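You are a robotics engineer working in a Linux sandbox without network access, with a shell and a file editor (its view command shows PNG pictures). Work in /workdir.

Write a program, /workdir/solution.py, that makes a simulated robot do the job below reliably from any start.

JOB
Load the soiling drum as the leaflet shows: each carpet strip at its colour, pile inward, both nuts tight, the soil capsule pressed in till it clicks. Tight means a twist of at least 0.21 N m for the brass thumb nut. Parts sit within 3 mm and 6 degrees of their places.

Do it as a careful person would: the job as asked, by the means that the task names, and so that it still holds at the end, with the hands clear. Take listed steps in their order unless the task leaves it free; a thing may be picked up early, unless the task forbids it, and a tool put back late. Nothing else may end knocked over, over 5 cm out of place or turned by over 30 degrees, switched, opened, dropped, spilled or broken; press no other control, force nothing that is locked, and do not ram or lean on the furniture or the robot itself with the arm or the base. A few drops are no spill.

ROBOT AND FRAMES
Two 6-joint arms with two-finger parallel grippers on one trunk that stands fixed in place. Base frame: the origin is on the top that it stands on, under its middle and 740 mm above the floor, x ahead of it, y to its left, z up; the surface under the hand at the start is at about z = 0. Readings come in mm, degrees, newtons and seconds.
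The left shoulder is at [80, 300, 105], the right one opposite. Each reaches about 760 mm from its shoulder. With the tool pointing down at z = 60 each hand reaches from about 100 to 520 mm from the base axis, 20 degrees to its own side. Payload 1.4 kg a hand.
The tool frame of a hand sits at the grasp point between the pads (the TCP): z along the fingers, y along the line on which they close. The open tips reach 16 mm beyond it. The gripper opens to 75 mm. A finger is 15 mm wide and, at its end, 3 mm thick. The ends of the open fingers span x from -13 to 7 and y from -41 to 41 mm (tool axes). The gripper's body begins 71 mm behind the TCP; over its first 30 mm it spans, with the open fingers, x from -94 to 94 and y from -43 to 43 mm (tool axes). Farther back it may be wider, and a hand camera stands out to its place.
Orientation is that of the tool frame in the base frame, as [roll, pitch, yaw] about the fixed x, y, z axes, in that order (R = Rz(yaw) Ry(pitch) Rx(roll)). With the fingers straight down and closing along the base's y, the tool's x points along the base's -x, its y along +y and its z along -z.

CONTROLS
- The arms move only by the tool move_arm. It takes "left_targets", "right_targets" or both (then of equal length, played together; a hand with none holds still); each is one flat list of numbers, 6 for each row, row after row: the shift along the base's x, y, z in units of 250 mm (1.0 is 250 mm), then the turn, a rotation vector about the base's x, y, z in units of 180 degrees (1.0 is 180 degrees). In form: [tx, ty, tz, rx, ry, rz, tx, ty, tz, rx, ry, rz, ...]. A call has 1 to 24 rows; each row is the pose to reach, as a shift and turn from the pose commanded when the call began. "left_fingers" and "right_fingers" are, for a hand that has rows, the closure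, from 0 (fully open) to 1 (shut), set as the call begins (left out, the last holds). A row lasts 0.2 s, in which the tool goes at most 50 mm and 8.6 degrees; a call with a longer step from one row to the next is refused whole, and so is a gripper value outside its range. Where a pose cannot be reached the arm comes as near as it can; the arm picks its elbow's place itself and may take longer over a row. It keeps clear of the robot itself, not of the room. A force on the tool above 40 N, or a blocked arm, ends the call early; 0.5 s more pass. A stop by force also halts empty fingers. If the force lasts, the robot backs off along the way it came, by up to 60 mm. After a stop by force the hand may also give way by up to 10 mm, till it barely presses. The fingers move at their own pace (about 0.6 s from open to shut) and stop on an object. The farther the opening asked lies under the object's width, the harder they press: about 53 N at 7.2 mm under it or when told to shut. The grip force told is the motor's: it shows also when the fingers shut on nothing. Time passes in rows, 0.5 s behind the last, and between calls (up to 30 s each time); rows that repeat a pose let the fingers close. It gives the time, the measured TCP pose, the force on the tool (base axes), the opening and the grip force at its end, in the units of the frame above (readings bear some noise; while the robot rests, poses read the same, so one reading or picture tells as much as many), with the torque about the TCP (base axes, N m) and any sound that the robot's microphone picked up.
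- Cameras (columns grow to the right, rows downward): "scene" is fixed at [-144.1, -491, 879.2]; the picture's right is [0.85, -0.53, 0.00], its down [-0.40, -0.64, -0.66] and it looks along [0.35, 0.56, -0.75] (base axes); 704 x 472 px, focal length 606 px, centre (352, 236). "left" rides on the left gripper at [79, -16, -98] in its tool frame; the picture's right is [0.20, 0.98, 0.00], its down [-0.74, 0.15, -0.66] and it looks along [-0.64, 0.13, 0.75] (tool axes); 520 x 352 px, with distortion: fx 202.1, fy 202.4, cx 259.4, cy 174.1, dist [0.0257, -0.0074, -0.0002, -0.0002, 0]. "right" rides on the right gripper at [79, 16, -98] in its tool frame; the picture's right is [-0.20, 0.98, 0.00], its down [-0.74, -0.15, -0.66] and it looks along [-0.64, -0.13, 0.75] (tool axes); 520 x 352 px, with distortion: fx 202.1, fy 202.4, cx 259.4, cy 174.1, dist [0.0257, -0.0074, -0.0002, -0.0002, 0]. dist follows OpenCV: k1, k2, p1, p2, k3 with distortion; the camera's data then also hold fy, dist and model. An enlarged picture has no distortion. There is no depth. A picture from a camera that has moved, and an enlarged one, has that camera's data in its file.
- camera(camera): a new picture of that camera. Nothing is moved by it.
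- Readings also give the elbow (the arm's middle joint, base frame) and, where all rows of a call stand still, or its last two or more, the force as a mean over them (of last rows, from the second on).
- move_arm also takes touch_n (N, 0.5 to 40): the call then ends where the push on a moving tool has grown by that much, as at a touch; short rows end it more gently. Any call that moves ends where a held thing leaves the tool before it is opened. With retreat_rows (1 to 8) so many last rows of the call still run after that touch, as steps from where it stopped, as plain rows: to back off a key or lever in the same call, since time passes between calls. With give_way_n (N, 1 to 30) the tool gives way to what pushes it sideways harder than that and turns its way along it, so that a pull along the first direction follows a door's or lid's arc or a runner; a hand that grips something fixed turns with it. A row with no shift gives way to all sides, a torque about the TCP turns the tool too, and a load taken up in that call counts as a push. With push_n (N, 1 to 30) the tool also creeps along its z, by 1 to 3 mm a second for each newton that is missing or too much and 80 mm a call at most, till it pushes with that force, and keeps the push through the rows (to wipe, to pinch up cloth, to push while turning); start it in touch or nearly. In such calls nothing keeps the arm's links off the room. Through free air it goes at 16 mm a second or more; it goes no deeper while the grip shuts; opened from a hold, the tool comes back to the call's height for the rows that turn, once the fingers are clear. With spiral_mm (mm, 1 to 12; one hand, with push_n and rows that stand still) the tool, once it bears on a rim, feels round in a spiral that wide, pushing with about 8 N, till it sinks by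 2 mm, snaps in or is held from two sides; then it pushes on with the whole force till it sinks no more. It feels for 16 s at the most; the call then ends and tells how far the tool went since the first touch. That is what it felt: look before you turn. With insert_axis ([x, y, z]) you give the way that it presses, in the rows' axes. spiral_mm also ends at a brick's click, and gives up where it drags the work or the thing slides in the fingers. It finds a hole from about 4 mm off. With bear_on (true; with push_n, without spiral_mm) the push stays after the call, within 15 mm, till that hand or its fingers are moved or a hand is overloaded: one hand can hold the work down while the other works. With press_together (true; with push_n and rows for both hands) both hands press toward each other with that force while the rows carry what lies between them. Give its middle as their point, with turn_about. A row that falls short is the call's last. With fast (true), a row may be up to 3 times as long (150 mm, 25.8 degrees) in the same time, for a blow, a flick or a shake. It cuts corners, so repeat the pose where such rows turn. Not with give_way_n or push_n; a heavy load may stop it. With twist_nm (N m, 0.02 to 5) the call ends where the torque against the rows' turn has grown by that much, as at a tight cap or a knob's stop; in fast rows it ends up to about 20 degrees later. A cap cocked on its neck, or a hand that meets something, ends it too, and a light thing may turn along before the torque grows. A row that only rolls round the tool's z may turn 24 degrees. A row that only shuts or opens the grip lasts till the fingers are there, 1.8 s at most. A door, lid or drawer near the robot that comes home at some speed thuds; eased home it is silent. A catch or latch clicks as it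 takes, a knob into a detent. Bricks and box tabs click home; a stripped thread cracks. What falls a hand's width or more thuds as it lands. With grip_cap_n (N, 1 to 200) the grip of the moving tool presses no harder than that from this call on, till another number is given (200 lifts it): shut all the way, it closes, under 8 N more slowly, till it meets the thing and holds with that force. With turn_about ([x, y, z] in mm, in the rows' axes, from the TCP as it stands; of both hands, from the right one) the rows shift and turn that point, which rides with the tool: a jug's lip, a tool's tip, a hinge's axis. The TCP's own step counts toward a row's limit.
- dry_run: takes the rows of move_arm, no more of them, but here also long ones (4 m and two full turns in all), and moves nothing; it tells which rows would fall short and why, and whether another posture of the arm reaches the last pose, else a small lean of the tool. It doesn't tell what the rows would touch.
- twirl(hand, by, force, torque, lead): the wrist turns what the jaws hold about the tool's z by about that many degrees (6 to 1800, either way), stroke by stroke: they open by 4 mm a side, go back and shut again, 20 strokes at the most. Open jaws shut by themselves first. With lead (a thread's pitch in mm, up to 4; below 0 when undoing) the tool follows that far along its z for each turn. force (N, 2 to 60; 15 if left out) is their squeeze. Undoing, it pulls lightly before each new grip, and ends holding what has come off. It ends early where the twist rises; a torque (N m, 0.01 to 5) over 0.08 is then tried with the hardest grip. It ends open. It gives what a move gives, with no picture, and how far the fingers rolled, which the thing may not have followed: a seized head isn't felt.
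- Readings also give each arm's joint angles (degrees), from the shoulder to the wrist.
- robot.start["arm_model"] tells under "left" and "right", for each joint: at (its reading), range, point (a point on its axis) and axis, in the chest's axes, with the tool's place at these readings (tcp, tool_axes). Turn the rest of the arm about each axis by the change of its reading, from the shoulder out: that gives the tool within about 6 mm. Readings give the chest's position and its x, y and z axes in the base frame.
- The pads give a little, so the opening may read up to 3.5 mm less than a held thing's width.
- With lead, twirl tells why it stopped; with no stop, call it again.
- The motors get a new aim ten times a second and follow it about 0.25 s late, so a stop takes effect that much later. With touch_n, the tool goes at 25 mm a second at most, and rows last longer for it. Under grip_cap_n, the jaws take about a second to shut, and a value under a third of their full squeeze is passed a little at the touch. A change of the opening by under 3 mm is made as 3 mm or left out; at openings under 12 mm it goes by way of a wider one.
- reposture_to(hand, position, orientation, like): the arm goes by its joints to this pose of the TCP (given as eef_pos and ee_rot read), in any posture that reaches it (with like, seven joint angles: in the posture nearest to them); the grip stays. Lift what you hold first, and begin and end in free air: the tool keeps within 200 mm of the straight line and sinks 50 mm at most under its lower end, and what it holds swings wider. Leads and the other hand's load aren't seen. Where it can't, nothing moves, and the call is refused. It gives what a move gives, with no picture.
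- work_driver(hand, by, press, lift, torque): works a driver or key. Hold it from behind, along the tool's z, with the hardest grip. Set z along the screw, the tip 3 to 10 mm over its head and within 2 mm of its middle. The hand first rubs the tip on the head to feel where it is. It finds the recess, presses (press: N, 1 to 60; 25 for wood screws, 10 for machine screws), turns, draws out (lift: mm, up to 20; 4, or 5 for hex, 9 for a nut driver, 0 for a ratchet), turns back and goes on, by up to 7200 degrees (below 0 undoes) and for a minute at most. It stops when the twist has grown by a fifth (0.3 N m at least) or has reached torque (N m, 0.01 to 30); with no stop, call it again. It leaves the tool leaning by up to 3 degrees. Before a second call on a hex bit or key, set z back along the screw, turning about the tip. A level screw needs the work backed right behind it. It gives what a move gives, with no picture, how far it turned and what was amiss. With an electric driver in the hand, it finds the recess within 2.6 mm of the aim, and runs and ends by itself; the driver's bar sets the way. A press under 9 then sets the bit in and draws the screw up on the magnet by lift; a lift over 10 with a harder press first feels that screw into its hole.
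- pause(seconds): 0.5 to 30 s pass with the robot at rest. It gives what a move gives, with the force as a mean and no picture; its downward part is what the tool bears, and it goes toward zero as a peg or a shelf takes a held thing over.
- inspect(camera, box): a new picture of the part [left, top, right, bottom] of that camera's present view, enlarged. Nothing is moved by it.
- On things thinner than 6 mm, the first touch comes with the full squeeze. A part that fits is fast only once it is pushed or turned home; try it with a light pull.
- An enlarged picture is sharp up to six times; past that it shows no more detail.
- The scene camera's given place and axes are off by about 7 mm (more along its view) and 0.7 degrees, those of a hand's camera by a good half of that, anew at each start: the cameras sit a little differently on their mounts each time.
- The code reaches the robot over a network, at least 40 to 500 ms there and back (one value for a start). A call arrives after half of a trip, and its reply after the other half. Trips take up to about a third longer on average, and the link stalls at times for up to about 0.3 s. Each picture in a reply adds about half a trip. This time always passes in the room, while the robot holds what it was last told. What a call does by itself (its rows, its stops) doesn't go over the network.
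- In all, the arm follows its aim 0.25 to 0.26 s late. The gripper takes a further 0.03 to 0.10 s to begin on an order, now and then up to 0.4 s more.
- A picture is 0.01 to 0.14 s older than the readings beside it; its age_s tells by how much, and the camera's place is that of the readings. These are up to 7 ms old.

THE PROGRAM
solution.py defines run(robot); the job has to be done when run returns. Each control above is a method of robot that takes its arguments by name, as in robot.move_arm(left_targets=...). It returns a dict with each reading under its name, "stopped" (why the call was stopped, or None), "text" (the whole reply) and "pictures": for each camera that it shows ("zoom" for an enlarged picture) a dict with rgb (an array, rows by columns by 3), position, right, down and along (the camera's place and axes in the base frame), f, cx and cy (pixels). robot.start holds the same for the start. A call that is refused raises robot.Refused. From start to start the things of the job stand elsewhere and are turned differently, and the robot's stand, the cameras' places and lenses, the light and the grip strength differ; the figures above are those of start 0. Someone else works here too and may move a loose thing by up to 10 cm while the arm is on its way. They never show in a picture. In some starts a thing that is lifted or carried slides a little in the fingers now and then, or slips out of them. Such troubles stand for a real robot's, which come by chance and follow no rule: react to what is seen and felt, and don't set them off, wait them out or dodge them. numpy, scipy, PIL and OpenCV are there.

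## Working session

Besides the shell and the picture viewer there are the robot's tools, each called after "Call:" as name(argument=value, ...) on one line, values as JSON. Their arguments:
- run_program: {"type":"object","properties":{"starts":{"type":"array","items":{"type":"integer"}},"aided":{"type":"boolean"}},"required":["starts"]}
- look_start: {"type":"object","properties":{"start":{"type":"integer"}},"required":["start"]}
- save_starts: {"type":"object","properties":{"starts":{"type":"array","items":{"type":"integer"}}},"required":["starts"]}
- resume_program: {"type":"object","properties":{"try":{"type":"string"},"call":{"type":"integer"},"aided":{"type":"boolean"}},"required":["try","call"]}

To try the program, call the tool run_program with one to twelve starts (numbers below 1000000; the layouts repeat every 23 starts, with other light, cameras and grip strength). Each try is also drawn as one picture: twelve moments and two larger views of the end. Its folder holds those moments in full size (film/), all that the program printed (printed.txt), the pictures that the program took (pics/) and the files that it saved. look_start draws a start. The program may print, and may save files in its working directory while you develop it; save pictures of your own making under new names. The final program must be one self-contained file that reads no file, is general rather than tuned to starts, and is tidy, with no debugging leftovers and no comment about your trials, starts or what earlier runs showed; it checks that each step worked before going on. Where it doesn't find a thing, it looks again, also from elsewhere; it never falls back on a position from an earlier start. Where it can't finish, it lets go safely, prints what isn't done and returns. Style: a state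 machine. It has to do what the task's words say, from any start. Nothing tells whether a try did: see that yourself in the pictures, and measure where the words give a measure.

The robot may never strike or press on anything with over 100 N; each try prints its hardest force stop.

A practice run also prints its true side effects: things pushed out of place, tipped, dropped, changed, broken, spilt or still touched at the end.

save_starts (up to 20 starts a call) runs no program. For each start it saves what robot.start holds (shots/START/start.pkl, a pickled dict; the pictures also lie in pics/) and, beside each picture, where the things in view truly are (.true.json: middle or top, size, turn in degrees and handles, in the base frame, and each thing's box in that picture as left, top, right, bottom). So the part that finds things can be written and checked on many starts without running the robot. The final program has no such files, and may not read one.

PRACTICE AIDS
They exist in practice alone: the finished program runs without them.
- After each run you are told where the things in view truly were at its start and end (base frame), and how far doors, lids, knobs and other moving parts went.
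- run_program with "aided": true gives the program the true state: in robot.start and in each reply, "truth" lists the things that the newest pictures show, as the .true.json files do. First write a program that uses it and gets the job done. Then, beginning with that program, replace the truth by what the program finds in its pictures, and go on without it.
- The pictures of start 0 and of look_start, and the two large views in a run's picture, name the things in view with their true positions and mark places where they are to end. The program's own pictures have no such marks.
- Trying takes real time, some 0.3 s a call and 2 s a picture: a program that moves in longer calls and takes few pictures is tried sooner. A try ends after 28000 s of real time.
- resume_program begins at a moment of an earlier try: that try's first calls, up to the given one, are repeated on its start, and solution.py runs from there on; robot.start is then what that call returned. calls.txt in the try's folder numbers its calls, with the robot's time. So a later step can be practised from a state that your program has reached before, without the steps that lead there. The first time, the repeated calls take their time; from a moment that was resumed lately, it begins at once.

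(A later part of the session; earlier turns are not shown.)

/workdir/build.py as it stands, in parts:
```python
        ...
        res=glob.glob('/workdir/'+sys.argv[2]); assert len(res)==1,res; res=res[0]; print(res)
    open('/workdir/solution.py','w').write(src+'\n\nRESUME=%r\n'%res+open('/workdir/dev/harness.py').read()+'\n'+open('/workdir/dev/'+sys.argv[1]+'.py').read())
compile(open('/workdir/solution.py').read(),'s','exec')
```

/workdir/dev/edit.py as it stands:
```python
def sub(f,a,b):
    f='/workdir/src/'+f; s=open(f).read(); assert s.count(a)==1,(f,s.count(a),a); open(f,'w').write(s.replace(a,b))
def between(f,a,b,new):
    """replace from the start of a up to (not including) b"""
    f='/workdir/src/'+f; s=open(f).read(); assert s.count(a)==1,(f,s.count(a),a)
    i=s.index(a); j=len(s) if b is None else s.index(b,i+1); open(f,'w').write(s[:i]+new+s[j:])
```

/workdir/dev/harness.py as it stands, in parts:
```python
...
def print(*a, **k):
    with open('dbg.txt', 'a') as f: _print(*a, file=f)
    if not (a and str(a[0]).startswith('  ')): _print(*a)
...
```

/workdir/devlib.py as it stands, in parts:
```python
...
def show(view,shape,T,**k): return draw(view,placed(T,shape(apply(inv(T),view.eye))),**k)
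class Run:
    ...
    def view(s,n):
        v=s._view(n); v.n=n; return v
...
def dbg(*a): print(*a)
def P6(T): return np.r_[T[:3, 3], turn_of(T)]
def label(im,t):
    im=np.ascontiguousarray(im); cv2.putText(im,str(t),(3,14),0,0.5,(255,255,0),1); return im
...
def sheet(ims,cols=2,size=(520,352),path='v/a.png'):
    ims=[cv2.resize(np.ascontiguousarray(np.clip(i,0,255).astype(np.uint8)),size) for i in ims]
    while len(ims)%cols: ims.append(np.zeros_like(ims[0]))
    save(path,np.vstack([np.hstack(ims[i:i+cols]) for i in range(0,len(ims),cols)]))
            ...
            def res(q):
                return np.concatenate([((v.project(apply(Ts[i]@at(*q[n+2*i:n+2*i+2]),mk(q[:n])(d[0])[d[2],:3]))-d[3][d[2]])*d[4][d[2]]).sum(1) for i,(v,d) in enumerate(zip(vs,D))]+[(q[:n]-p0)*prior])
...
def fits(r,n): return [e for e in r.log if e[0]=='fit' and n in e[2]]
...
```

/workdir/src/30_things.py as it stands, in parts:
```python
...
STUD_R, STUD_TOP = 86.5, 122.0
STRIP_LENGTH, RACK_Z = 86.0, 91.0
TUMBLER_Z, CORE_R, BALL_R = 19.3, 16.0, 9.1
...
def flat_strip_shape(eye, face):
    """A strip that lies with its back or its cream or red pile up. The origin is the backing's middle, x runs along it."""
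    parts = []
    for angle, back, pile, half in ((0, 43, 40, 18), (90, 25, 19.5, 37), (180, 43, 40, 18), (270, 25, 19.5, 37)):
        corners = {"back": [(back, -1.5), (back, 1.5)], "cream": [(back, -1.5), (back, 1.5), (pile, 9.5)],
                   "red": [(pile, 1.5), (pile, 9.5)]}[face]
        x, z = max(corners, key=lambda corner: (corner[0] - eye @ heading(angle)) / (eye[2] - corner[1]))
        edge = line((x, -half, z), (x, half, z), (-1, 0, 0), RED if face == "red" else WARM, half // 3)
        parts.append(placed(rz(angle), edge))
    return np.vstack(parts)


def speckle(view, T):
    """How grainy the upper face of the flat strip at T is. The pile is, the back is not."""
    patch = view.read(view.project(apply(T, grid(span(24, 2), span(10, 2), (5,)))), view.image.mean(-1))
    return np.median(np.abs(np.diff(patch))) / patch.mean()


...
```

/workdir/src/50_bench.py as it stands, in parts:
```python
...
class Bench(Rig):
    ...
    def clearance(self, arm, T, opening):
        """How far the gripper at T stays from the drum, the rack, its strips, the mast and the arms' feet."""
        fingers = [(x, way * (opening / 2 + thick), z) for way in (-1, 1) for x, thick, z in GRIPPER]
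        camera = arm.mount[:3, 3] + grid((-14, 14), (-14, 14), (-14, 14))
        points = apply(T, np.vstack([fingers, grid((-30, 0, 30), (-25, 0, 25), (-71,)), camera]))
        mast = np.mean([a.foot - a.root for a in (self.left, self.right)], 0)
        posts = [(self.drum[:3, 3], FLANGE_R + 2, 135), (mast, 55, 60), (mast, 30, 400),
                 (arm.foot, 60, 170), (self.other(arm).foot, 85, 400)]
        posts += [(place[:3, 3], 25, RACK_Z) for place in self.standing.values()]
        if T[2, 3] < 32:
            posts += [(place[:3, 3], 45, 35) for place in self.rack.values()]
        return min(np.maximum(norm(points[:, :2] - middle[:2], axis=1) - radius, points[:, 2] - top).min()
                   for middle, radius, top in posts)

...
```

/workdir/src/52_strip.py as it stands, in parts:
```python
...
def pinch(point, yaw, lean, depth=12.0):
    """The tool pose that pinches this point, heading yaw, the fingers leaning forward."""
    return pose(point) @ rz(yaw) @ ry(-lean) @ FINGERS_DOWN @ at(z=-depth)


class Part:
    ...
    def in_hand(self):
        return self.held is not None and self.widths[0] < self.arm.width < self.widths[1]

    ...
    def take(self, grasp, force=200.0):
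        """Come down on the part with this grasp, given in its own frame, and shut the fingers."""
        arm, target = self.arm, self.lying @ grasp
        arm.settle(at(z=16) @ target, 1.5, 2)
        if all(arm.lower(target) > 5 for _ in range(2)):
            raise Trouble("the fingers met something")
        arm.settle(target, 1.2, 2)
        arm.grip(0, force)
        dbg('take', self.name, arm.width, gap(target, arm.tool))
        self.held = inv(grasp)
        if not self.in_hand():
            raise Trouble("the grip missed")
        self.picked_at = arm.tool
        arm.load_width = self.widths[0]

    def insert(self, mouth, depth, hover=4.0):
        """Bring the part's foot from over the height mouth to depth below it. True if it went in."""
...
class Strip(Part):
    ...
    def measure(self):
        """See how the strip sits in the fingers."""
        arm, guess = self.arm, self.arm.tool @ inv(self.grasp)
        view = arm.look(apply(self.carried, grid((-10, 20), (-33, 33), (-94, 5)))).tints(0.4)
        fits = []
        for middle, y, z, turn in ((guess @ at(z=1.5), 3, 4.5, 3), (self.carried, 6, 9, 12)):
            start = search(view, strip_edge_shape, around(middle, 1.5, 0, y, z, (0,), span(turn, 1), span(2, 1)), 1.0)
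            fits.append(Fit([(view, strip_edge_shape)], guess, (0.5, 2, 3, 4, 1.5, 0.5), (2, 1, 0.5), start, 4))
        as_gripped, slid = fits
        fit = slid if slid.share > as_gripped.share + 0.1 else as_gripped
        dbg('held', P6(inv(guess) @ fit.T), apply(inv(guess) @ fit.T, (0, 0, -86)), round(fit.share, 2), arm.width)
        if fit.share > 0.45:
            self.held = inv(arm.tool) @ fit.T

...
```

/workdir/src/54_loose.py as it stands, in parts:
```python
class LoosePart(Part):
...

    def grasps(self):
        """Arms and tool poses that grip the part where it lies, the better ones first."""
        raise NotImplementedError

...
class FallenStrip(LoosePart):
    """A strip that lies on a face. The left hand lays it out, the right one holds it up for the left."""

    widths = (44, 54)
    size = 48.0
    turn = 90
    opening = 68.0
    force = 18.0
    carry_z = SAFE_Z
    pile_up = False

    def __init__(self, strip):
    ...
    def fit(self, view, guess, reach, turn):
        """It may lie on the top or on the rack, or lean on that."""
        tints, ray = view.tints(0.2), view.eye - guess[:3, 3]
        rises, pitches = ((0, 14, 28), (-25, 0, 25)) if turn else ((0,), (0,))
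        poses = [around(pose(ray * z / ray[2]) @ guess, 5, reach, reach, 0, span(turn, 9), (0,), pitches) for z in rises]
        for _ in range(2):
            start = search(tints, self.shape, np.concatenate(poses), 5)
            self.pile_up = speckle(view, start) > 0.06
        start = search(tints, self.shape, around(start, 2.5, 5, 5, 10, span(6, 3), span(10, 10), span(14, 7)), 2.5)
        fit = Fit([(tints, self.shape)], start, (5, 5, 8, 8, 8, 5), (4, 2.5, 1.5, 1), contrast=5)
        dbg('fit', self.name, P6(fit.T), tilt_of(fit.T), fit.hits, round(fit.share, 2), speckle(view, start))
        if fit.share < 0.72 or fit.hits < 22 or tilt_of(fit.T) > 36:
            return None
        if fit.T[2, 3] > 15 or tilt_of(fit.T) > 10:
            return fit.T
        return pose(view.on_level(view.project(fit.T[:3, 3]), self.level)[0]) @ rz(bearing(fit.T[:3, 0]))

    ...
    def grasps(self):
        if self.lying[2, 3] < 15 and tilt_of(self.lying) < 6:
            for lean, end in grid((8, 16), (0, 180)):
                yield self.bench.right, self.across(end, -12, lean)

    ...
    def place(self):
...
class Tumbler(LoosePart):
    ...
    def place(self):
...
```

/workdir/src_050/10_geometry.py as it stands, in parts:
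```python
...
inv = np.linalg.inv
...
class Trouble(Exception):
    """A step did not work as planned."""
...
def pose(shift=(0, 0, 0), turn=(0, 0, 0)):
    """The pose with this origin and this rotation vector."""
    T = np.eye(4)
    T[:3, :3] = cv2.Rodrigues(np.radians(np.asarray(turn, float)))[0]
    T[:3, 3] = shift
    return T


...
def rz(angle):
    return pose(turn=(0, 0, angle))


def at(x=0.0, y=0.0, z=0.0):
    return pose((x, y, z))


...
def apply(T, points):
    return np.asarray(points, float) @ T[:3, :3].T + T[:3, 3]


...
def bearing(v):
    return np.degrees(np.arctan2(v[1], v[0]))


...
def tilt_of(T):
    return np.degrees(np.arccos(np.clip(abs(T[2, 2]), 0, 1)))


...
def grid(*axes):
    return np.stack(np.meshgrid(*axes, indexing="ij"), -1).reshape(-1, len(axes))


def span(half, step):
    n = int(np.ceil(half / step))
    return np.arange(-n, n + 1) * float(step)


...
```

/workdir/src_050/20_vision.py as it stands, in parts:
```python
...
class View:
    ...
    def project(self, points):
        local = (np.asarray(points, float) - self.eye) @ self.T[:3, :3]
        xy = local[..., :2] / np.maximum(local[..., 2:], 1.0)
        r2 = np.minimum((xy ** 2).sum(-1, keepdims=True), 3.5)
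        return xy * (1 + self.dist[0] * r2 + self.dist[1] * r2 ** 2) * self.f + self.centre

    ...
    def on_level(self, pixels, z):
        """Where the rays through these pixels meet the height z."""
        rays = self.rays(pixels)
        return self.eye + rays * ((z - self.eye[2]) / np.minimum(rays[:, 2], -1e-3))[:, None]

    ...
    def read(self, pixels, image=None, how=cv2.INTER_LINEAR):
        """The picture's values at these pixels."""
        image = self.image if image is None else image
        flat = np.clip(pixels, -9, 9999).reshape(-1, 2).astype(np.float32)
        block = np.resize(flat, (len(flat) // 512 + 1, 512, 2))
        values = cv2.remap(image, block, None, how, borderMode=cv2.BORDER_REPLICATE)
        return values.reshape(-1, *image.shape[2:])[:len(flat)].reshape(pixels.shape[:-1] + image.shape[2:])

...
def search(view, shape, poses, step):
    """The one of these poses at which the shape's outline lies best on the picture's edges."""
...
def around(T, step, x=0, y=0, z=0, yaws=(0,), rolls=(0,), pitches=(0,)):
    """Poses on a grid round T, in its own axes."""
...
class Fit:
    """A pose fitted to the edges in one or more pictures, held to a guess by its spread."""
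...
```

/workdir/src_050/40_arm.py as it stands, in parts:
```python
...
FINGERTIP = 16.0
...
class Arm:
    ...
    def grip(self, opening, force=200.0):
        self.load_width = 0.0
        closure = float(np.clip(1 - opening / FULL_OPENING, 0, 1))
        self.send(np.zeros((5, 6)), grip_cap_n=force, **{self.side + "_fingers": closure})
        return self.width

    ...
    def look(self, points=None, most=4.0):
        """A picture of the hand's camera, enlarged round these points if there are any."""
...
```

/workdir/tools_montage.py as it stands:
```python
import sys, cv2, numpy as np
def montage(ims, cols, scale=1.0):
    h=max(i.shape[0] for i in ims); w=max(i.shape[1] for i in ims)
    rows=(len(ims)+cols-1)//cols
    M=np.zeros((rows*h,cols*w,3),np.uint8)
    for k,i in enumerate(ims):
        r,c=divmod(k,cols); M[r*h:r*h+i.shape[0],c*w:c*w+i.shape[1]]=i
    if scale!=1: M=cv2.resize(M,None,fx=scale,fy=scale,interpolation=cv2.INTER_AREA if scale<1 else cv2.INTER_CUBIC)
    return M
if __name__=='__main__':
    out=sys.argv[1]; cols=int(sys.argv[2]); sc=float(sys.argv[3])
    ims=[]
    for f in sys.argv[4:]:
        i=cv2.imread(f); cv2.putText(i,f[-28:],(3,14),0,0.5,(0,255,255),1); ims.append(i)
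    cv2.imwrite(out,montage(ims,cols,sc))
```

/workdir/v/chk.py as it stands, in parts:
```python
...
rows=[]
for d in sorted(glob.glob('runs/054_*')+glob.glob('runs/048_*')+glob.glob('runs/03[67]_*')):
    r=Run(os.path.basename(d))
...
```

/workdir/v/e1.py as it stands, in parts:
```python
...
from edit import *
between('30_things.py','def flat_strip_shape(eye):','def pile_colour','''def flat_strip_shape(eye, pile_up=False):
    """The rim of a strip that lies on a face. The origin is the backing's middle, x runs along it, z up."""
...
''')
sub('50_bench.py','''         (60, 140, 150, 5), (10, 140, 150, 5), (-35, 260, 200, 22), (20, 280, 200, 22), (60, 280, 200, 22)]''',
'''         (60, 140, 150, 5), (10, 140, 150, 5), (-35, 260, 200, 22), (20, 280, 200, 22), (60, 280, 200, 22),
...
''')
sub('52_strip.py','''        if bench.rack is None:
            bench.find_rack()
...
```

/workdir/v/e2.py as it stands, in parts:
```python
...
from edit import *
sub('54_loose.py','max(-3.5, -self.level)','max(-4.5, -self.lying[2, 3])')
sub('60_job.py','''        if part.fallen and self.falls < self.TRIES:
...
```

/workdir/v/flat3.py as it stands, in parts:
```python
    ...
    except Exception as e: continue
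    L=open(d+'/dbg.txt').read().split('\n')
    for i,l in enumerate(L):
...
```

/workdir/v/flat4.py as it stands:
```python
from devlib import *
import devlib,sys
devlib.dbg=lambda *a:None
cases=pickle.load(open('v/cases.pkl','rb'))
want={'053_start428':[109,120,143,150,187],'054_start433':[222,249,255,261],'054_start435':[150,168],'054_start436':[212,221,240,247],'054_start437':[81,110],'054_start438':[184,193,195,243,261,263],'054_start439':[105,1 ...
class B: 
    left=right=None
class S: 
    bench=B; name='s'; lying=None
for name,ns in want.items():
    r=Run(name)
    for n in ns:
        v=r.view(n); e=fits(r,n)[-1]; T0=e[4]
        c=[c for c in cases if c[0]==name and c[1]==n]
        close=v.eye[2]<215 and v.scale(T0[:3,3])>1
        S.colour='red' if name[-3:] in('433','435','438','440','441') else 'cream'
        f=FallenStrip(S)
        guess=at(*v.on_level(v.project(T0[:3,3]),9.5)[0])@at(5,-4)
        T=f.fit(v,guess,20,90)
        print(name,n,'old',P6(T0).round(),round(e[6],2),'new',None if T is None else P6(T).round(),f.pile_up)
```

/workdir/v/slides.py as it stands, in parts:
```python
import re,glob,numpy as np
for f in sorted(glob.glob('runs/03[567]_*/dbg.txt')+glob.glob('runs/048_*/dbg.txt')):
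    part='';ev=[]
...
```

View /workdir/v/a.png

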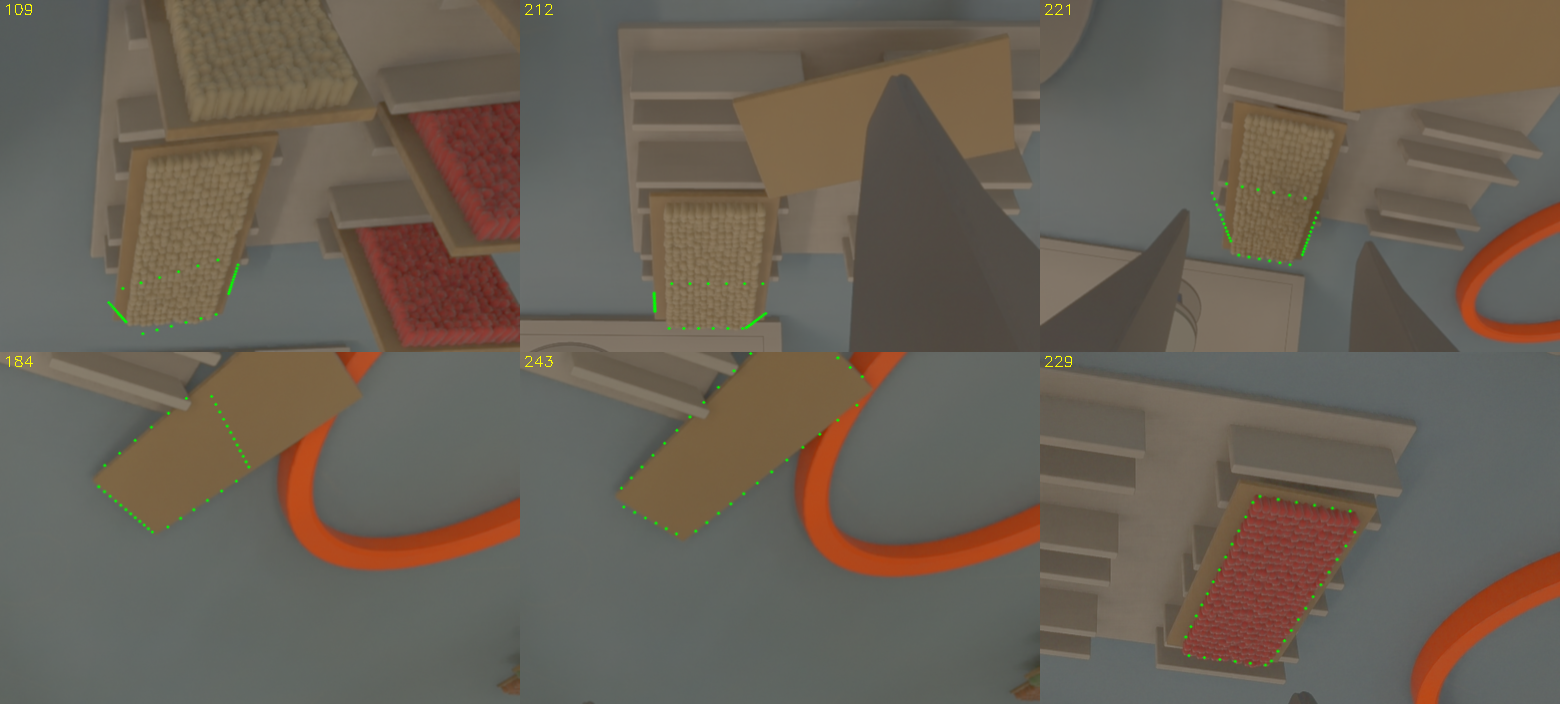

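```bash
cd /workdir && python3 - <<'E'
import sys; sys.path.insert(0,'/workdir/dev')
from edit import *
between('54_loose.py','''        """It may lie on the top or on the rack, or lean on that."""''','''    def grasps(self):
        if self.lying[2, 3] < 15''','''        """It may lie on the top or on the rack's dividers, or lean a little."""
        tints, ray = view.tints(0.2), view.eye - guess[:3, 3]
        guesses = [pose(ray * z / ray[2]) @ guess for z in span(14 * bool(turn), 14) + 14 * bool(turn)]
        poses = np.concatenate([around(T, 5, reach, reach, 0, span(turn, 9)) for T in guesses])
        for _ in range(2):
            start = search(tints, self.shape, poses, 5)
            self.pile_up = speckle(view, start) > 0.06
        start = search(tints, self.shape, around(start, 2.5, 5, 5, 10, span(6, 3), span(10, 10), span(14, 7)), 2.5)
        fit = Fit([(tints, self.shape)], start, (5, 5, 8, 8, 8, 5), (4, 2.5, 1.5, 1), contrast=5)
        dbg('fit', self.name, P6(fit.T), tilt_of(fit.T), fit.hits, round(fit.share, 2), speckle(view, start))
        if fit.share < 0.72 or fit.hits < 22 or tilt_of(fit.T) > 30:
            return None
        if tilt_of(fit.T) > 10:
            return fit.T
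        z = self.level + DIVIDER_Z * (fit.T[2, 3] > self.level + DIVIDER_Z / 2)
        return pose(view.on_level(view.project(fit.T[:3, 3]), z)[0]) @ rz(bearing(fit.T[:3, 0]))

    def across(self, end, along, lean):
        """The grasp by the long edges, the fingertips just under the backing but over the dividers."""
        floor = (DIVIDER_Z + 3) * (self.lying[2, 3] > DIVIDER_Z)
        return self.lying @ rz(end) @ pinch((along, 0, max(-4.5, floor - self.lying[2, 3])), 0, lean, FINGERTIP)

''')
sub('54_loose.py','''        guesses = [pose(ray * z / ray[2]) @ guess for z in span(14 * bool(turn), 14) + 14 * bool(turn)]
''','''        guesses = [pose(ray * z / ray[2]) @ guess for z in ((0, 14, 28) if turn else (0,))]
''')
sub('54_loose.py','widths = (44, 54)','widths = (34, 54)')
sub('30_things.py','STRIP_LENGTH, RACK_Z = 86.0, 91.0','STRIP_LENGTH, RACK_Z, DIVIDER_Z = 86.0, 91.0, 27.5')
sub('30_things.py','((0, 43, 40, 18), (90, 25, 19.5, 37), (180, 43, 40, 18), (270, 25, 19.5, 37))','((0, 43, 39, 18), (90, 25, 18.6, 37), (180, 43, 39, 18), (270, 25, 18.6, 37))')
sub('30_things.py','"""A strip that lies with its back or its cream or red pile up. The origin is the backing\'s middle, x runs along it."""','"""A strip with its back, or its cream or red pile, up. The origin is the backing\'s middle, x runs along it."""')
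sub('52_strip.py','''        if not self.in_hand():
            raise Trouble("the grip missed")''','''        if not self.in_hand():
            self.held = None
            arm.grip(arm.width + 8)
            raise Trouble("the grip missed")''')
sub('50_bench.py','''        if T[2, 3] < 32:
            posts += [(place[:3, 3], 45, 35) for place in self.rack.values()]''','''        if T[2, 3] < DIVIDER_Z + 10:
            posts += [(apply(place, (5, y, 0)), 18, DIVIDER_Z) for place in self.rack.values() for y in (-15, 15)]''')
E
python3 -c "exec(open('v/flat4.py').read())"
```

```text
053_start428 109 old [391. 296.  29.  -2.  -4.  -0.] 0.92 new None True
053_start428 120 old [392. 296.  27.  -0.   2.   1.] 0.92 new [391. 296.  29.   0.   0.   1.] True
053_start428 143 old [ 99. 110.  -1.  -1.   3. -75.] 0.97 new [ 99. 111.   2.   0.   0. -75.] True
053_start428 150 old [101. 115.   0.  -0.  -1. -76.] 0.97 new [101. 114.   2.   0.   0. -75.] True
053_start428 187 old [151.  72.  -1.  -1.  -1. -75.] 1.0 new [151.  70.   2.   0.   0. -75.] True
054_start433 222 old [342. 399.  25.   1.   7.   4.] 0.81 new [334. 397.  29.   0.   0.   3.] True
054_start433 249 old [356. 398.   5. -10.   1.   4.] 0.79 new [336. 398.  29.   0.   0.   3.] True
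054_start433 255 old [362. 405.  -3.  -0.  -5.   3.] 0.83 new [336. 397.  29.   0.   0.   3.] True
054_start433 261 old [356. 398.   4. -10.   0.   3.] 0.79 new [335. 397.  29.   0.   0.   3.] True
054_start435 150 old [421. 423.  13.  -8.   2. -25.] 0.97 new [422. 425.  10.   0.   0. -25.] False
054_start435 168 old [420. 422.  13. -13.   2. -25.] 0.97 new [422. 426.  10.   0.   0. -25.] False
054_start436 212 old [391. 302.  31.  -1.   1.   2.] 0.86 new [394. 302.  29.   0.   0.   2.] True
054_start436 221 old [396. 301.  28.  -0.   1.   3.] 0.94 new [396. 301.  29.   0.   0.   3.] True
054_start436 240 old [232. -60.  -1.   1.   2. -64.] 0.97 new [232. -58.   2.   0.   0. -65.] True
054_start436 247 old [230. -61.   1.  -1.  -1. -64.] 1.0 new [230. -61.   2.   0.   0. -64.] True
054_start437 81 old [404. 225.  13.   8.   1. -17.] 0.89 new [407. 225.  10.   0.   0. -17.] False
054_start437 110 old [405. 225.  12.   6.   1. -16.] 0.97 new [406. 225.   9.   0.   0. -16.] False
054_start438 184 old [439. 411.  18.   3.  13. -21.] 0.8 new None False
054_start438 193 old [436. 411.  19.   3.  12. -21.] 0.92 new [436. 411.  19.   3.  12. -21.] False
054_start438 195 old [435. 412.  18.   3.  17. -21.] 0.75 new [436. 411.  19.   2.  12. -21.] False
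054_start438 243 old [443. 414.   9.   3.   9. -15.] 0.74 new None False
054_start438 261 old [436. 412.  18.   1.   8. -16.] 0.92 new [440. 412.  10.   0.   0. -16.] False
054_start438 263 old [434. 412.  17.   0.  13. -17.] 0.72 new [440. 412.  10.   0.   0. -16.] False
054_start439 105 old [408. 268.  27.   1.   0.  -4.] 0.92 new [406. 268.  29.   0.   0.  -4.] True
054_start439 114 old [403. 269.  29.  -1.   1.  -4.] 0.97 new [403. 269.  29.   0.   0.  -4.] True
054_start439 116 old [403. 269.  28.   1.   1.  -4.] 0.94 new [403. 269.  29.   0.   0.  -4.] True
054_start440 200 old [348. 377.   9. -12.  -2.   5.] 0.75 new [328. 365.  29.   0.   0.   6.] True
054_start440 219 old [346. 377.   9. -12.  -1.   5.] 0.69 new [327. 365.  29.   0.   0.   5.] True
054_start441 229 old [360. 364.  14.  -2.  -2.  -5.] 0.92 new [345. 359.  29.   0.   0.  -6.] True
054_start441 248 old [359. 365.  14.  -2.  -1.  -5.] 0.94 new [345. 360.  29.   0.   0.  -6.] True
```

```bash
cd /workdir && cat > v/held2.py <<'E'
from devlib import *
import re,os,time
rows=[]
for d in sorted(glob.glob('runs/054_*')+glob.glob('runs/048_*')+glob.glob('runs/03[5678]_*')):
    r=None; cur=''
    for l in open(d+'/dbg.txt'):
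        if '==' in l: cur=l
        m=re.match(r'\s+\[(\d+) \d+s\] held \[(.*?)\] \[(.*?)\] (\S+) (\S+)$',l)
        if not m or 'strip' not in cur: continue
        rows.append((os.path.basename(d),int(m[1]),float(m[4]),np.array(m[3].split(),float)))
sh=np.array([x[2] for x in rows]); print(len(rows),np.percentile(sh,[1,5,10,25,50]))
out=[]
for name,n,share,foot in rows:
    if share>0.5: continue
    r=Run(name)
    if n not in r.meta: continue
    view=r.view(n).tints(0.4); guess=fits(r,n)[-1][3]
    t=time.time()
    start=search(view,strip_edge_shape,around(guess@at(z=-6),2,0,8,12,(0,),span(12,2),span(7.5,1.5)),1.5)
    f=Fit([(view,strip_edge_shape)],start,(0.5,2,3,4,1.5,0.5),(2,1,0.5),start,4)
    print(name,n,share,foot.round(1),'->',round(f.share,2),apply(inv(guess)@f.T,(0,0,-86)).round(1),P6(inv(guess)@f.T).round(1),round(time.time()-t,1))
    out.append(label(show(view,strip_edge_shape,f.T,sc=1),name[-8:]+' %d'%n))
sheet(out[:9],3)
E
rm -f v/a.png; python3 -c "exec(open('v/held2.py').read())"
```

```text
Traceback (most recent call last):
  File "<string>", line 1, in <module>
    exec(open('v/held2.py').read())
    ~~~~^^^^^^^^^^^^^^^^^^^^^^^^^^^
  File "<string>", line 6, in <module>
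FileNotFoundError: [Errno 2] No such file or directory: 'runs/038_start156/dbg.txt'
```

```bash
cd /workdir && sed -i "s/runs\/03\[5678\]_\*/runs\/03[567]_*/" v/held2.py; rm -f v/a.png; python3 -c "exec(open('v/held2.py').read())"
```

```text
326 [0.31 0.38 0.42 0.53 0.66]
035_start115 160 0.39 [ -1.4  -1.9 -83.9] -> 0.47 [ -1.4  -2.  -84.7] [ 0.4 -3.3  1.2  0.9  1.2 -0.1] 0.4
035_start115 186 0.42 [ -0.9  -0.9 -86.1] -> 0.33 [  5.8  -9.3 -82.7] [  0.    8.3   1.3 -11.8  -4.   -0.6] 0.3
035_start116 167 0.42 [ -2.4  -1.6 -88.3] -> 0.45 [ -2.3  -1.9 -90.4] [ 0.2 -5.8 -4.5  2.6  1.7 -0.1] 0.3
035_start116 194 0.44 [ -2.3  -1.6 -89.2] -> 0.33 [  4.5  -9.8 -86. ] [  0.    8.   -2.  -12.   -3.   -0.2] 0.3
035_start117 158 0.44 [ -1.1  -2.7 -84.5] -> 0.52 [ -0.3  -9.6 -98.1] [  0.4  -7.6 -12.2  -1.3   0.4  -0.3] 0.3
035_start118 163 0.41 [ -1.8  -1.6 -84.9] -> 0.48 [ -1.6  -1.9 -87.4] [ 0.5 -7.5 -1.6  3.7  1.4 -0.3] 0.3
035_start118 189 0.36 [ -0.6  -2.5 -83.7] -> 0.33 [ -0.2  -3.  -85.8] [-0.  -6.   0.2  2.   0.1 -0.1] 0.3
035_start120 162 0.39 [ -1.6  -1.5 -84. ] -> 0.44 [ -1.5  -1.7 -85.1] [ 0.4 -3.4  0.9  1.1  1.3 -0.1] 0.3
035_start120 188 0.38 [ -1.2  -2.  -84.9] -> 0.3 [  6.2  -9.9 -80.8] [  0.3   8.2   3.1 -12.2  -4.   -0.6] 0.3
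035_start121 163 0.44 [ -0.8  -1.5 -85.9] -> 0.45 [ -0.4  -6.8 -97.5] [  0.1  -8.1 -11.5   0.9   0.4  -0.1] 0.3
035_start121 188 0.47 [ -0.6  -0.7 -84.6] -> 0.53 [ -0.5  -0.9 -87.3] [ 0.8 -7.9 -1.5  4.6  0.8 -0.1] 0.3
035_start122 167 0.38 [ -1.   -2.  -82.8] -> 0.45 [ -0.1  -8.3 -95.1] [ 0.1 -6.  -9.1 -1.6  0.1 -0.2] 0.3
035_start122 192 0.38 [ -1.8  -1.4 -85.3] -> 0.32 [  6.   -9.6 -81.2] [  0.2   8.3   2.7 -12.   -3.9  -0.6] 0.3
035_start123 115 0.5 [ -0.4  -7.2 -91.9] -> 0.59 [  0.2 -10.  -96.7] [  0.1   0.2 -11.3  -6.8  -0.1  -0.4] 0.3
035_start123 182 0.42 [ -1.3  -1.3 -86.3] -> 0.42 [ -1.6   1.1 -82.1] [ 0.1 -1.4  3.9  1.7  1.1 -0.1] 0.3
035_start123 211 0.31 [ -1.4  17.3 -83. ] -> 0.33 [  6.2  -9.6 -82.4] [  0.4   9.4   1.3 -12.8  -4.   -0.7] 0.3
035_start124 166 0.3 [  4.1 -10.3 -84.6] -> 0.33 [  4.5  -9.9 -82.2] [  0.6   9.1   1.6 -12.8  -2.7  -0.5] 0.3
035_start130 163 0.39 [ -1.6  -0.5 -86. ] -> 0.47 [ -1.6  -0.3 -85.3] [ 0.1  0.4  0.6 -0.5  1.1 -0. ] 0.3
035_start130 196 0.45 [ -1.2  -0.4 -86.1] -> 0.39 [ -1.4   1.8 -82.4] [ 0.4 -1.8  3.5  2.4  1.2 -0. ] 0.3
035_start133 163 0.39 [ -1.3  -0.3 -84.6] -> 0.44 [ -1.3  -0.3 -84.8] [ 0.4 -1.4  1.2  0.8  1.1 -0.2] 0.3
035_start133 189 0.38 [ -0.6  -0.5 -85.8] -> 0.41 [  6.4 -10.1 -84.4] [ -0.    8.2  -0.6 -12.3  -4.4  -0.5] 0.3
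036_start134 167 0.44 [ -1.8  -1.8 -83.1] -> 0.44 [ -1.8  -1.8 -83.5] [ 0.2 -2.1  2.4  0.2  1.3 -0.1] 0.3
036_start134 192 0.33 [ -0.8  -2.6 -82.9] -> 0.58 [ -0.2  -2.9 -84.4] [ 0.7 -4.7  1.6  1.2  0.6 -0.2] 0.3
036_start136 176 0.48 [ -0.3  -2.4 -82.8] -> 0.55 [ -0.1  -2.5 -84.6] [ 0.6 -5.9  1.4  2.3  0.5 -0.2] 0.3
036_start137 165 0.32 [ -0.5  -3.6 -84.8] -> 0.42 [ -0.4  -3.8 -86. ] [ 0.4 -3.6  0.  -0.1  0.6 -0.1] 0.3
036_start137 192 0.35 [  0.4  -1.6 -84.9] -> 0.32 [  6.9 -10.  -81.6] [ -0.1   8.    2.2 -12.1  -4.7  -0.4] 0.3
036_start138 113 0.45 [ -1.5  -1.4 -84.7] -> 0.45 [ -1.9  -1.3 -83.8] [ 0.5  2.3  2.1 -2.4  1.6 -0.2] 0.3
036_start138 167 0.41 [ -1.4  -2.8 -83.7] -> 0.42 [ -0.5  -8.7 -95.9] [  0.4  -4.8 -10.   -2.6   0.6  -0.2] 0.3
036_start138 193 0.36 [ -1.   -0.6 -86.2] -> 0.33 [  6.   -9.5 -83.6] [  0.4   8.9   0.2 -12.3  -3.8  -0.7] 0.3
036_start139 190 0.39 [ -1.3  -2.  -85.6] -> 0.32 [  5.7 -10.2 -81.7] [  0.2   8.4   2.  -12.5  -3.7  -0.7] 0.3
036_start140 163 0.48 [ -0.8  -2.3 -84.7] -> 0.55 [ -0.8  -2.6 -86.7] [ 0.5 -5.9 -0.8  2.2  0.9 -0.1] 0.3
036_start141 167 0.5 [ -1.5  -2.2 -85.4] -> 0.61 [  -0.5  -11.1 -102.4] [  0.3  -6.9 -16.5  -2.8   0.5  -0.3] 0.3
036_start141 193 0.45 [ -0.9  -1.2 -86.1] -> 0.36 [  6.7  -9.2 -82.3] [ -0.    8.4   1.6 -11.8  -4.5  -0.5] 0.3
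036_start142 168 0.39 [ -1.1  -1.8 -82.1] -> 0.41 [ -0.8  -3.1 -85.5] [ 0.4 -5.2  0.4  1.4  0.8 -0.1] 0.4
036_start143 165 0.48 [ -0.9  -1.4 -84.4] -> 0.52 [ -0.2  -8.  -96.6] [  0.2  -5.6 -10.7  -1.6   0.3  -0.1] 0.4
036_start144 160 0.48 [ -1.4  -1.2 -85.9] -> 0.45 [ -1.4  -1.3 -87.1] [ 0.5 -3.3 -1.1  1.3  1.3 -0.1] 0.4
036_start144 185 0.39 [ -1.2  -0.5 -85.3] -> 0.35 [  5.9  -8.9 -81.6] [  0.2   8.3   2.4 -11.5  -3.9  -0.6] 0.3
036_start145 158 0.5 [ -1.2  -2.1 -85.2] -> 0.44 [ -0.4  -9.2 -98.2] [  0.4  -7.4 -12.2  -1.2   0.5  -0.2] 0.3
037_start146 194 0.45 [ -1.5  -0.7 -85.8] -> 0.32 [  6.  -10.1 -83.4] [  0.1   8.1   0.5 -12.2  -4.   -0.5] 0.4
037_start147 162 0.5 [ -0.8  -2.6 -82.4] -> 0.52 [ -0.8  -2.7 -84. ] [ 0.6 -5.8  2.   2.1  0.9 -0.2] 0.4
037_start147 188 0.39 [ -1.1  -0.4 -85.8] -> 0.33 [  7.2 -10.6 -82.3] [  0.1   8.2   1.3 -12.6  -4.8  -0.5] 0.4
037_start148 165 0.36 [ -1.8  -3.2 -85.2] -> 0.35 [ -1.   -9.8 -98.7] [  0.2  -7.  -12.8  -1.9   0.8  -0.3] 0.4
037_start148 193 0.3 [ -1.6  -2.  -86.4] -> 0.36 [  5.9 -10.1 -82.6] [  0.3   8.6   1.2 -12.6  -3.8  -0.6] 0.3
037_start149 164 0.48 [ -1.6  -1.4 -85.4] -> 0.44 [ -1.6  -1.5 -86.1] [ 0.  -2.  -0.1  0.3  1.1 -0.1] 0.3
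037_start150 202 0.42 [ -0.8  -0.5 -84.9] -> 0.35 [  7.2  -9.7 -83.4] [ -0.2   5.5   0.9 -10.2  -5.   -0.2] 0.3
037_start151 164 0.48 [ -0.9  -1.5 -82.7] -> 0.5 [ -0.4  -4.4 -89.5] [ 0.5 -6.9 -3.5  1.7  0.6 -0.2] 0.3
037_start152 167 0.48 [ -1.2  -2.8 -83.1] -> 0.5 [  -0.5  -12.9 -101.2] [  0.2  -7.4 -15.4  -3.7   0.5  -0.2] 0.3
037_start153 168 0.47 [ -1.3  -1.5 -84.6] -> 0.47 [ -1.2  -1.6 -85.6] [ 0.4 -3.   0.3  0.9  1.1 -0. ] 0.4
037_start153 196 0.41 [ -0.6  -1.9 -84.1] -> 0.44 [  6.1 -10.3 -80.4] [  0.3   8.4   3.3 -12.5  -4.   -0.5] 0.3
037_start163 196 0.29 [ -0.2  -3.5 -84.9] -> 0.36 [  7.1 -11.2 -80.6] [  0.5   8.5   2.8 -13.2  -4.5  -0.6] 0.3
048_start156 163 0.36 [ -1.4  -0.9 -82.2] -> 0.41 [ -0.5  -6.6 -93.3] [ 0.3 -3.3 -7.4 -2.2  0.6 -0.2] 0.4
048_start164 188 0.47 [ -1.6  -1.8 -86.1] -> 0.41 [ -1.6  -2.  -86.9] [ 0.1 -1.7 -0.9 -0.2  1.1 -0.2] 0.4
048_start165 167 0.48 [ -1.8  -0.1 -86.8] -> 0.64 [ -1.9  -0.  -86.5] [ 0.6  0.5 -0.5 -0.4  1.7 -0.4] 0.4
048_start170 112 0.48 [ -1.7  -2.8 -86.6] -> 0.52 [  -0.7  -12.1 -103.6] [  0.4  -3.1 -18.   -6.    0.7  -0.4] 0.4
048_start170 165 0.45 [ -2.5  -1.  -87.5] -> 0.52 [ -2.4  -1.3 -88.9] [ 0.7 -3.4 -3.   1.4  2.1 -0.3] 0.3
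048_start170 194 0.36 [ -2.1  -2.  -87.7] -> 0.36 [  4.9 -10.1 -84.3] [  0.    8.1  -0.3 -12.2  -3.3  -0.2] 0.3
048_start171 197 0.39 [ -0.9  -1.2 -86. ] -> 0.29 [  6.4  -8.9 -81.9] [  0.4   8.4   2.1 -11.6  -4.1  -0.6] 0.3
048_start172 162 0.47 [ -1.4  -1.4 -84.7] -> 0.44 [ -0.1  -8.1 -96.9] [  0.4  -5.2 -11.   -1.9   0.3  -0.3] 0.4
048_start172 188 0.47 [ -0.2  -2.  -82.7] -> 0.32 [  6.   -9.  -79.8] [ -0.    8.1   4.2 -11.4  -4.1  -0.5] 0.4
048_start173 164 0.44 [ -1.1  -2.7 -84.1] -> 0.47 [ -1.4   1.7 -79. ] [ 0.2 -8.1  6.5  6.6  1.1 -0.1] 0.4
054_start433 179 0.5 [ -1.3  -2.1 -83.9] -> 0.5 [ -1.3  -2.1 -84.2] [ 0.1 -1.9  1.7 -0.1  0.9  0.1] 0.3
054_start434 115 0.35 [  3.6   8.1 -92.7] -> 0.64 [   7.4   -2.6 -100.2] [  0.1  -8.  -14.7   3.6  -4.8   0.2] 0.4
054_start434 167 0.42 [ -1.5  -2.  -82.7] -> 0.45 [ -2.4  -2.3 -82.8] [ 0.6 -1.4  3.1 -0.6  2.  -0.2] 0.3
054_start436 158 0.5 [ -1.8  -1.6 -87. ] -> 0.55 [ -1.8  -1.9 -89.6] [ 0.7 -7.4 -3.8  3.7  1.7 -0.3] 0.3
054_start440 154 0.45 [ -1.7  -0.7 -86.2] -> 0.42 [ -1.7  -0.7 -87.6] [ 0.3 -5.9 -1.8  3.4  1.3 -0.4] 0.3
054_start441 133 0.39 [ -1.6   0.  -82.1] -> 0.35 [ -1.9   2.7 -78.8] [-0.2 -4.2  6.9  4.7  1.1  0. ] 0.3
054_start441 185 0.5 [ -0.8  -2.2 -83.7] -> 0.52 [ -0.   -7.  -93.6] [ 0.2 -7.7 -7.6  0.4  0.1 -0.1] 0.4
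```

```bash
cd /workdir && python3 - <<'E'
import sys; sys.path.insert(0,'/workdir/dev')
from edit import *
between('52_strip.py','''        """See how the strip sits in the fingers."""''','''        dbg('held', P6(inv(guess)''','''        """See how the strip sits in the fingers. The further it seems to have slid, the clearer it has to show."""
        arm, guess = self.arm, self.arm.tool @ inv(self.grasp)
        view = arm.look(apply(self.carried, grid((-10, 20), (-33, 33), (-94, 5)))).tints(0.4)
        fits = {}
        for doubt, middle, y, z, roll, pitch in ((0.0, guess @ at(z=1.5), 3, 4.5, 3, 2), (0.1, self.carried, 6, 9, 12, 2),
                                                 (0.2, guess @ at(z=-12), 7.5, 4.5, 8, 7)):
            poses = around(middle, 1.5, 0, y, z, (0,), span(roll, 1), span(pitch, 1))
            start = search(view, strip_edge_shape, poses, 1.0)
            fit = Fit([(view, strip_edge_shape)], guess, (0.5, 2, 3, 4, 1.5, 0.5), (2, 1, 0.5), start, 4)
            fits[fit] = fit.share - doubt
        fit = max(fits, key=fits.get)
''')
E
cat > v/held3.py <<'E'
from devlib import *
import re,os,time
rows=[]
for d in sorted(glob.glob('runs/054_*')+glob.glob('runs/048_*')+glob.glob('runs/03[567]_*')):
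    r=None; cur=''
    for l in open(d+'/dbg.txt'):
        if '==' in l: cur=l
        m=re.match(r'\s+\[(\d+) \d+s\] held \[(.*?)\] \[(.*?)\] (\S+) (\S+)$',l)
        if not m or 'strip' not in cur: continue
        rows.append((os.path.basename(d),int(m[1]),float(m[4]),np.array(m[3].split(),float)))
runs={}
for name,n,share,foot in rows:
    if share>0.62: continue
    r=runs.setdefault(name,None) or Run(name); runs[name]=r
    if n not in r.meta: continue
    view=r.view(n).tints(0.4); guess=fits(r,n)[-1][3]; res=[]
    for doubt, middle, y, z, roll, pitch in ((0.0, guess @ at(z=1.5), 3, 4.5, 3, 2), (0.1, guess, 6, 9, 12, 2),(0.2, guess @ at(z=-12), 7.5, 4.5, 8, 7)):
        poses = around(middle, 1.5, 0, y, z, (0,), span(roll, 1), span(pitch, 1))
        start = search(view, strip_edge_shape, poses, 1.0)
        res.append(Fit([(view, strip_edge_shape)], guess, (0.5, 2, 3, 4, 1.5, 0.5), (2, 1, 0.5), start, 4))
    s=[f.share for f in res]
    if s[1]>s[0]+0.07 or s[2]>s[0]+0.1:
        print(name,n,np.round(s,2),[apply(inv(guess)@f.T,(0,0,-86)).round().tolist() for f in res])
E
time python3 -c "exec(open('v/held3.py').read())"
```

```text
035_start122 192 [0.35 0.38 0.47] [[-2.0, -1.0, -85.0], [-2.0, -2.0, -85.0], [-1.0, -2.0, -86.0]]
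035_start124 114 [0.48 0.48 0.62] [[-3.0, -3.0, -86.0], [-3.0, -3.0, -86.0], [-3.0, -3.0, -87.0]]
037_start148 193 [0.3  0.33 0.44] [[-2.0, -2.0, -86.0], [-2.0, -2.0, -87.0], [-1.0, -4.0, -89.0]]
048_start170 194 [0.36 0.42 0.55] [[-2.0, -2.0, -88.0], [-2.0, -2.0, -88.0], [-2.0, -5.0, -93.0]]
048_start313 172 [0.33 0.53 0.42] [[-0.0, 1.0, -86.0], [1.0, -1.0, -90.0], [1.0, -1.0, -90.0]]
048_start313 197 [0.36 0.56 0.55] [[-1.0, 2.0, -86.0], [-1.0, 0.0, -90.0], [-1.0, 0.0, -90.0]]
054_start434 115 [0.18 0.35 0.61] [[3.0, 5.0, -85.0], [4.0, 8.0, -93.0], [7.0, -1.0, -95.0]]
real	1m41.783s
user	1m41.137s
sys	0m0.670s
```

```bash
cd /workdir && python3 - <<'E'
import sys; sys.path.insert(0,'/workdir/dev')
from edit import *
sub('52_strip.py','fit = Fit([(view, strip_edge_shape)], guess, (0.5, 2, 3, 4, 1.5, 0.5), (2, 1, 0.5), start, 4)','fit = Fit([(view, strip_edge_shape)], middle, (0.5, 2, 3, 4, 1.5, 0.5), (2, 1, 0.5), start, 4)')
E
python3 build.py dropstrip
```

```text
(no output)
```

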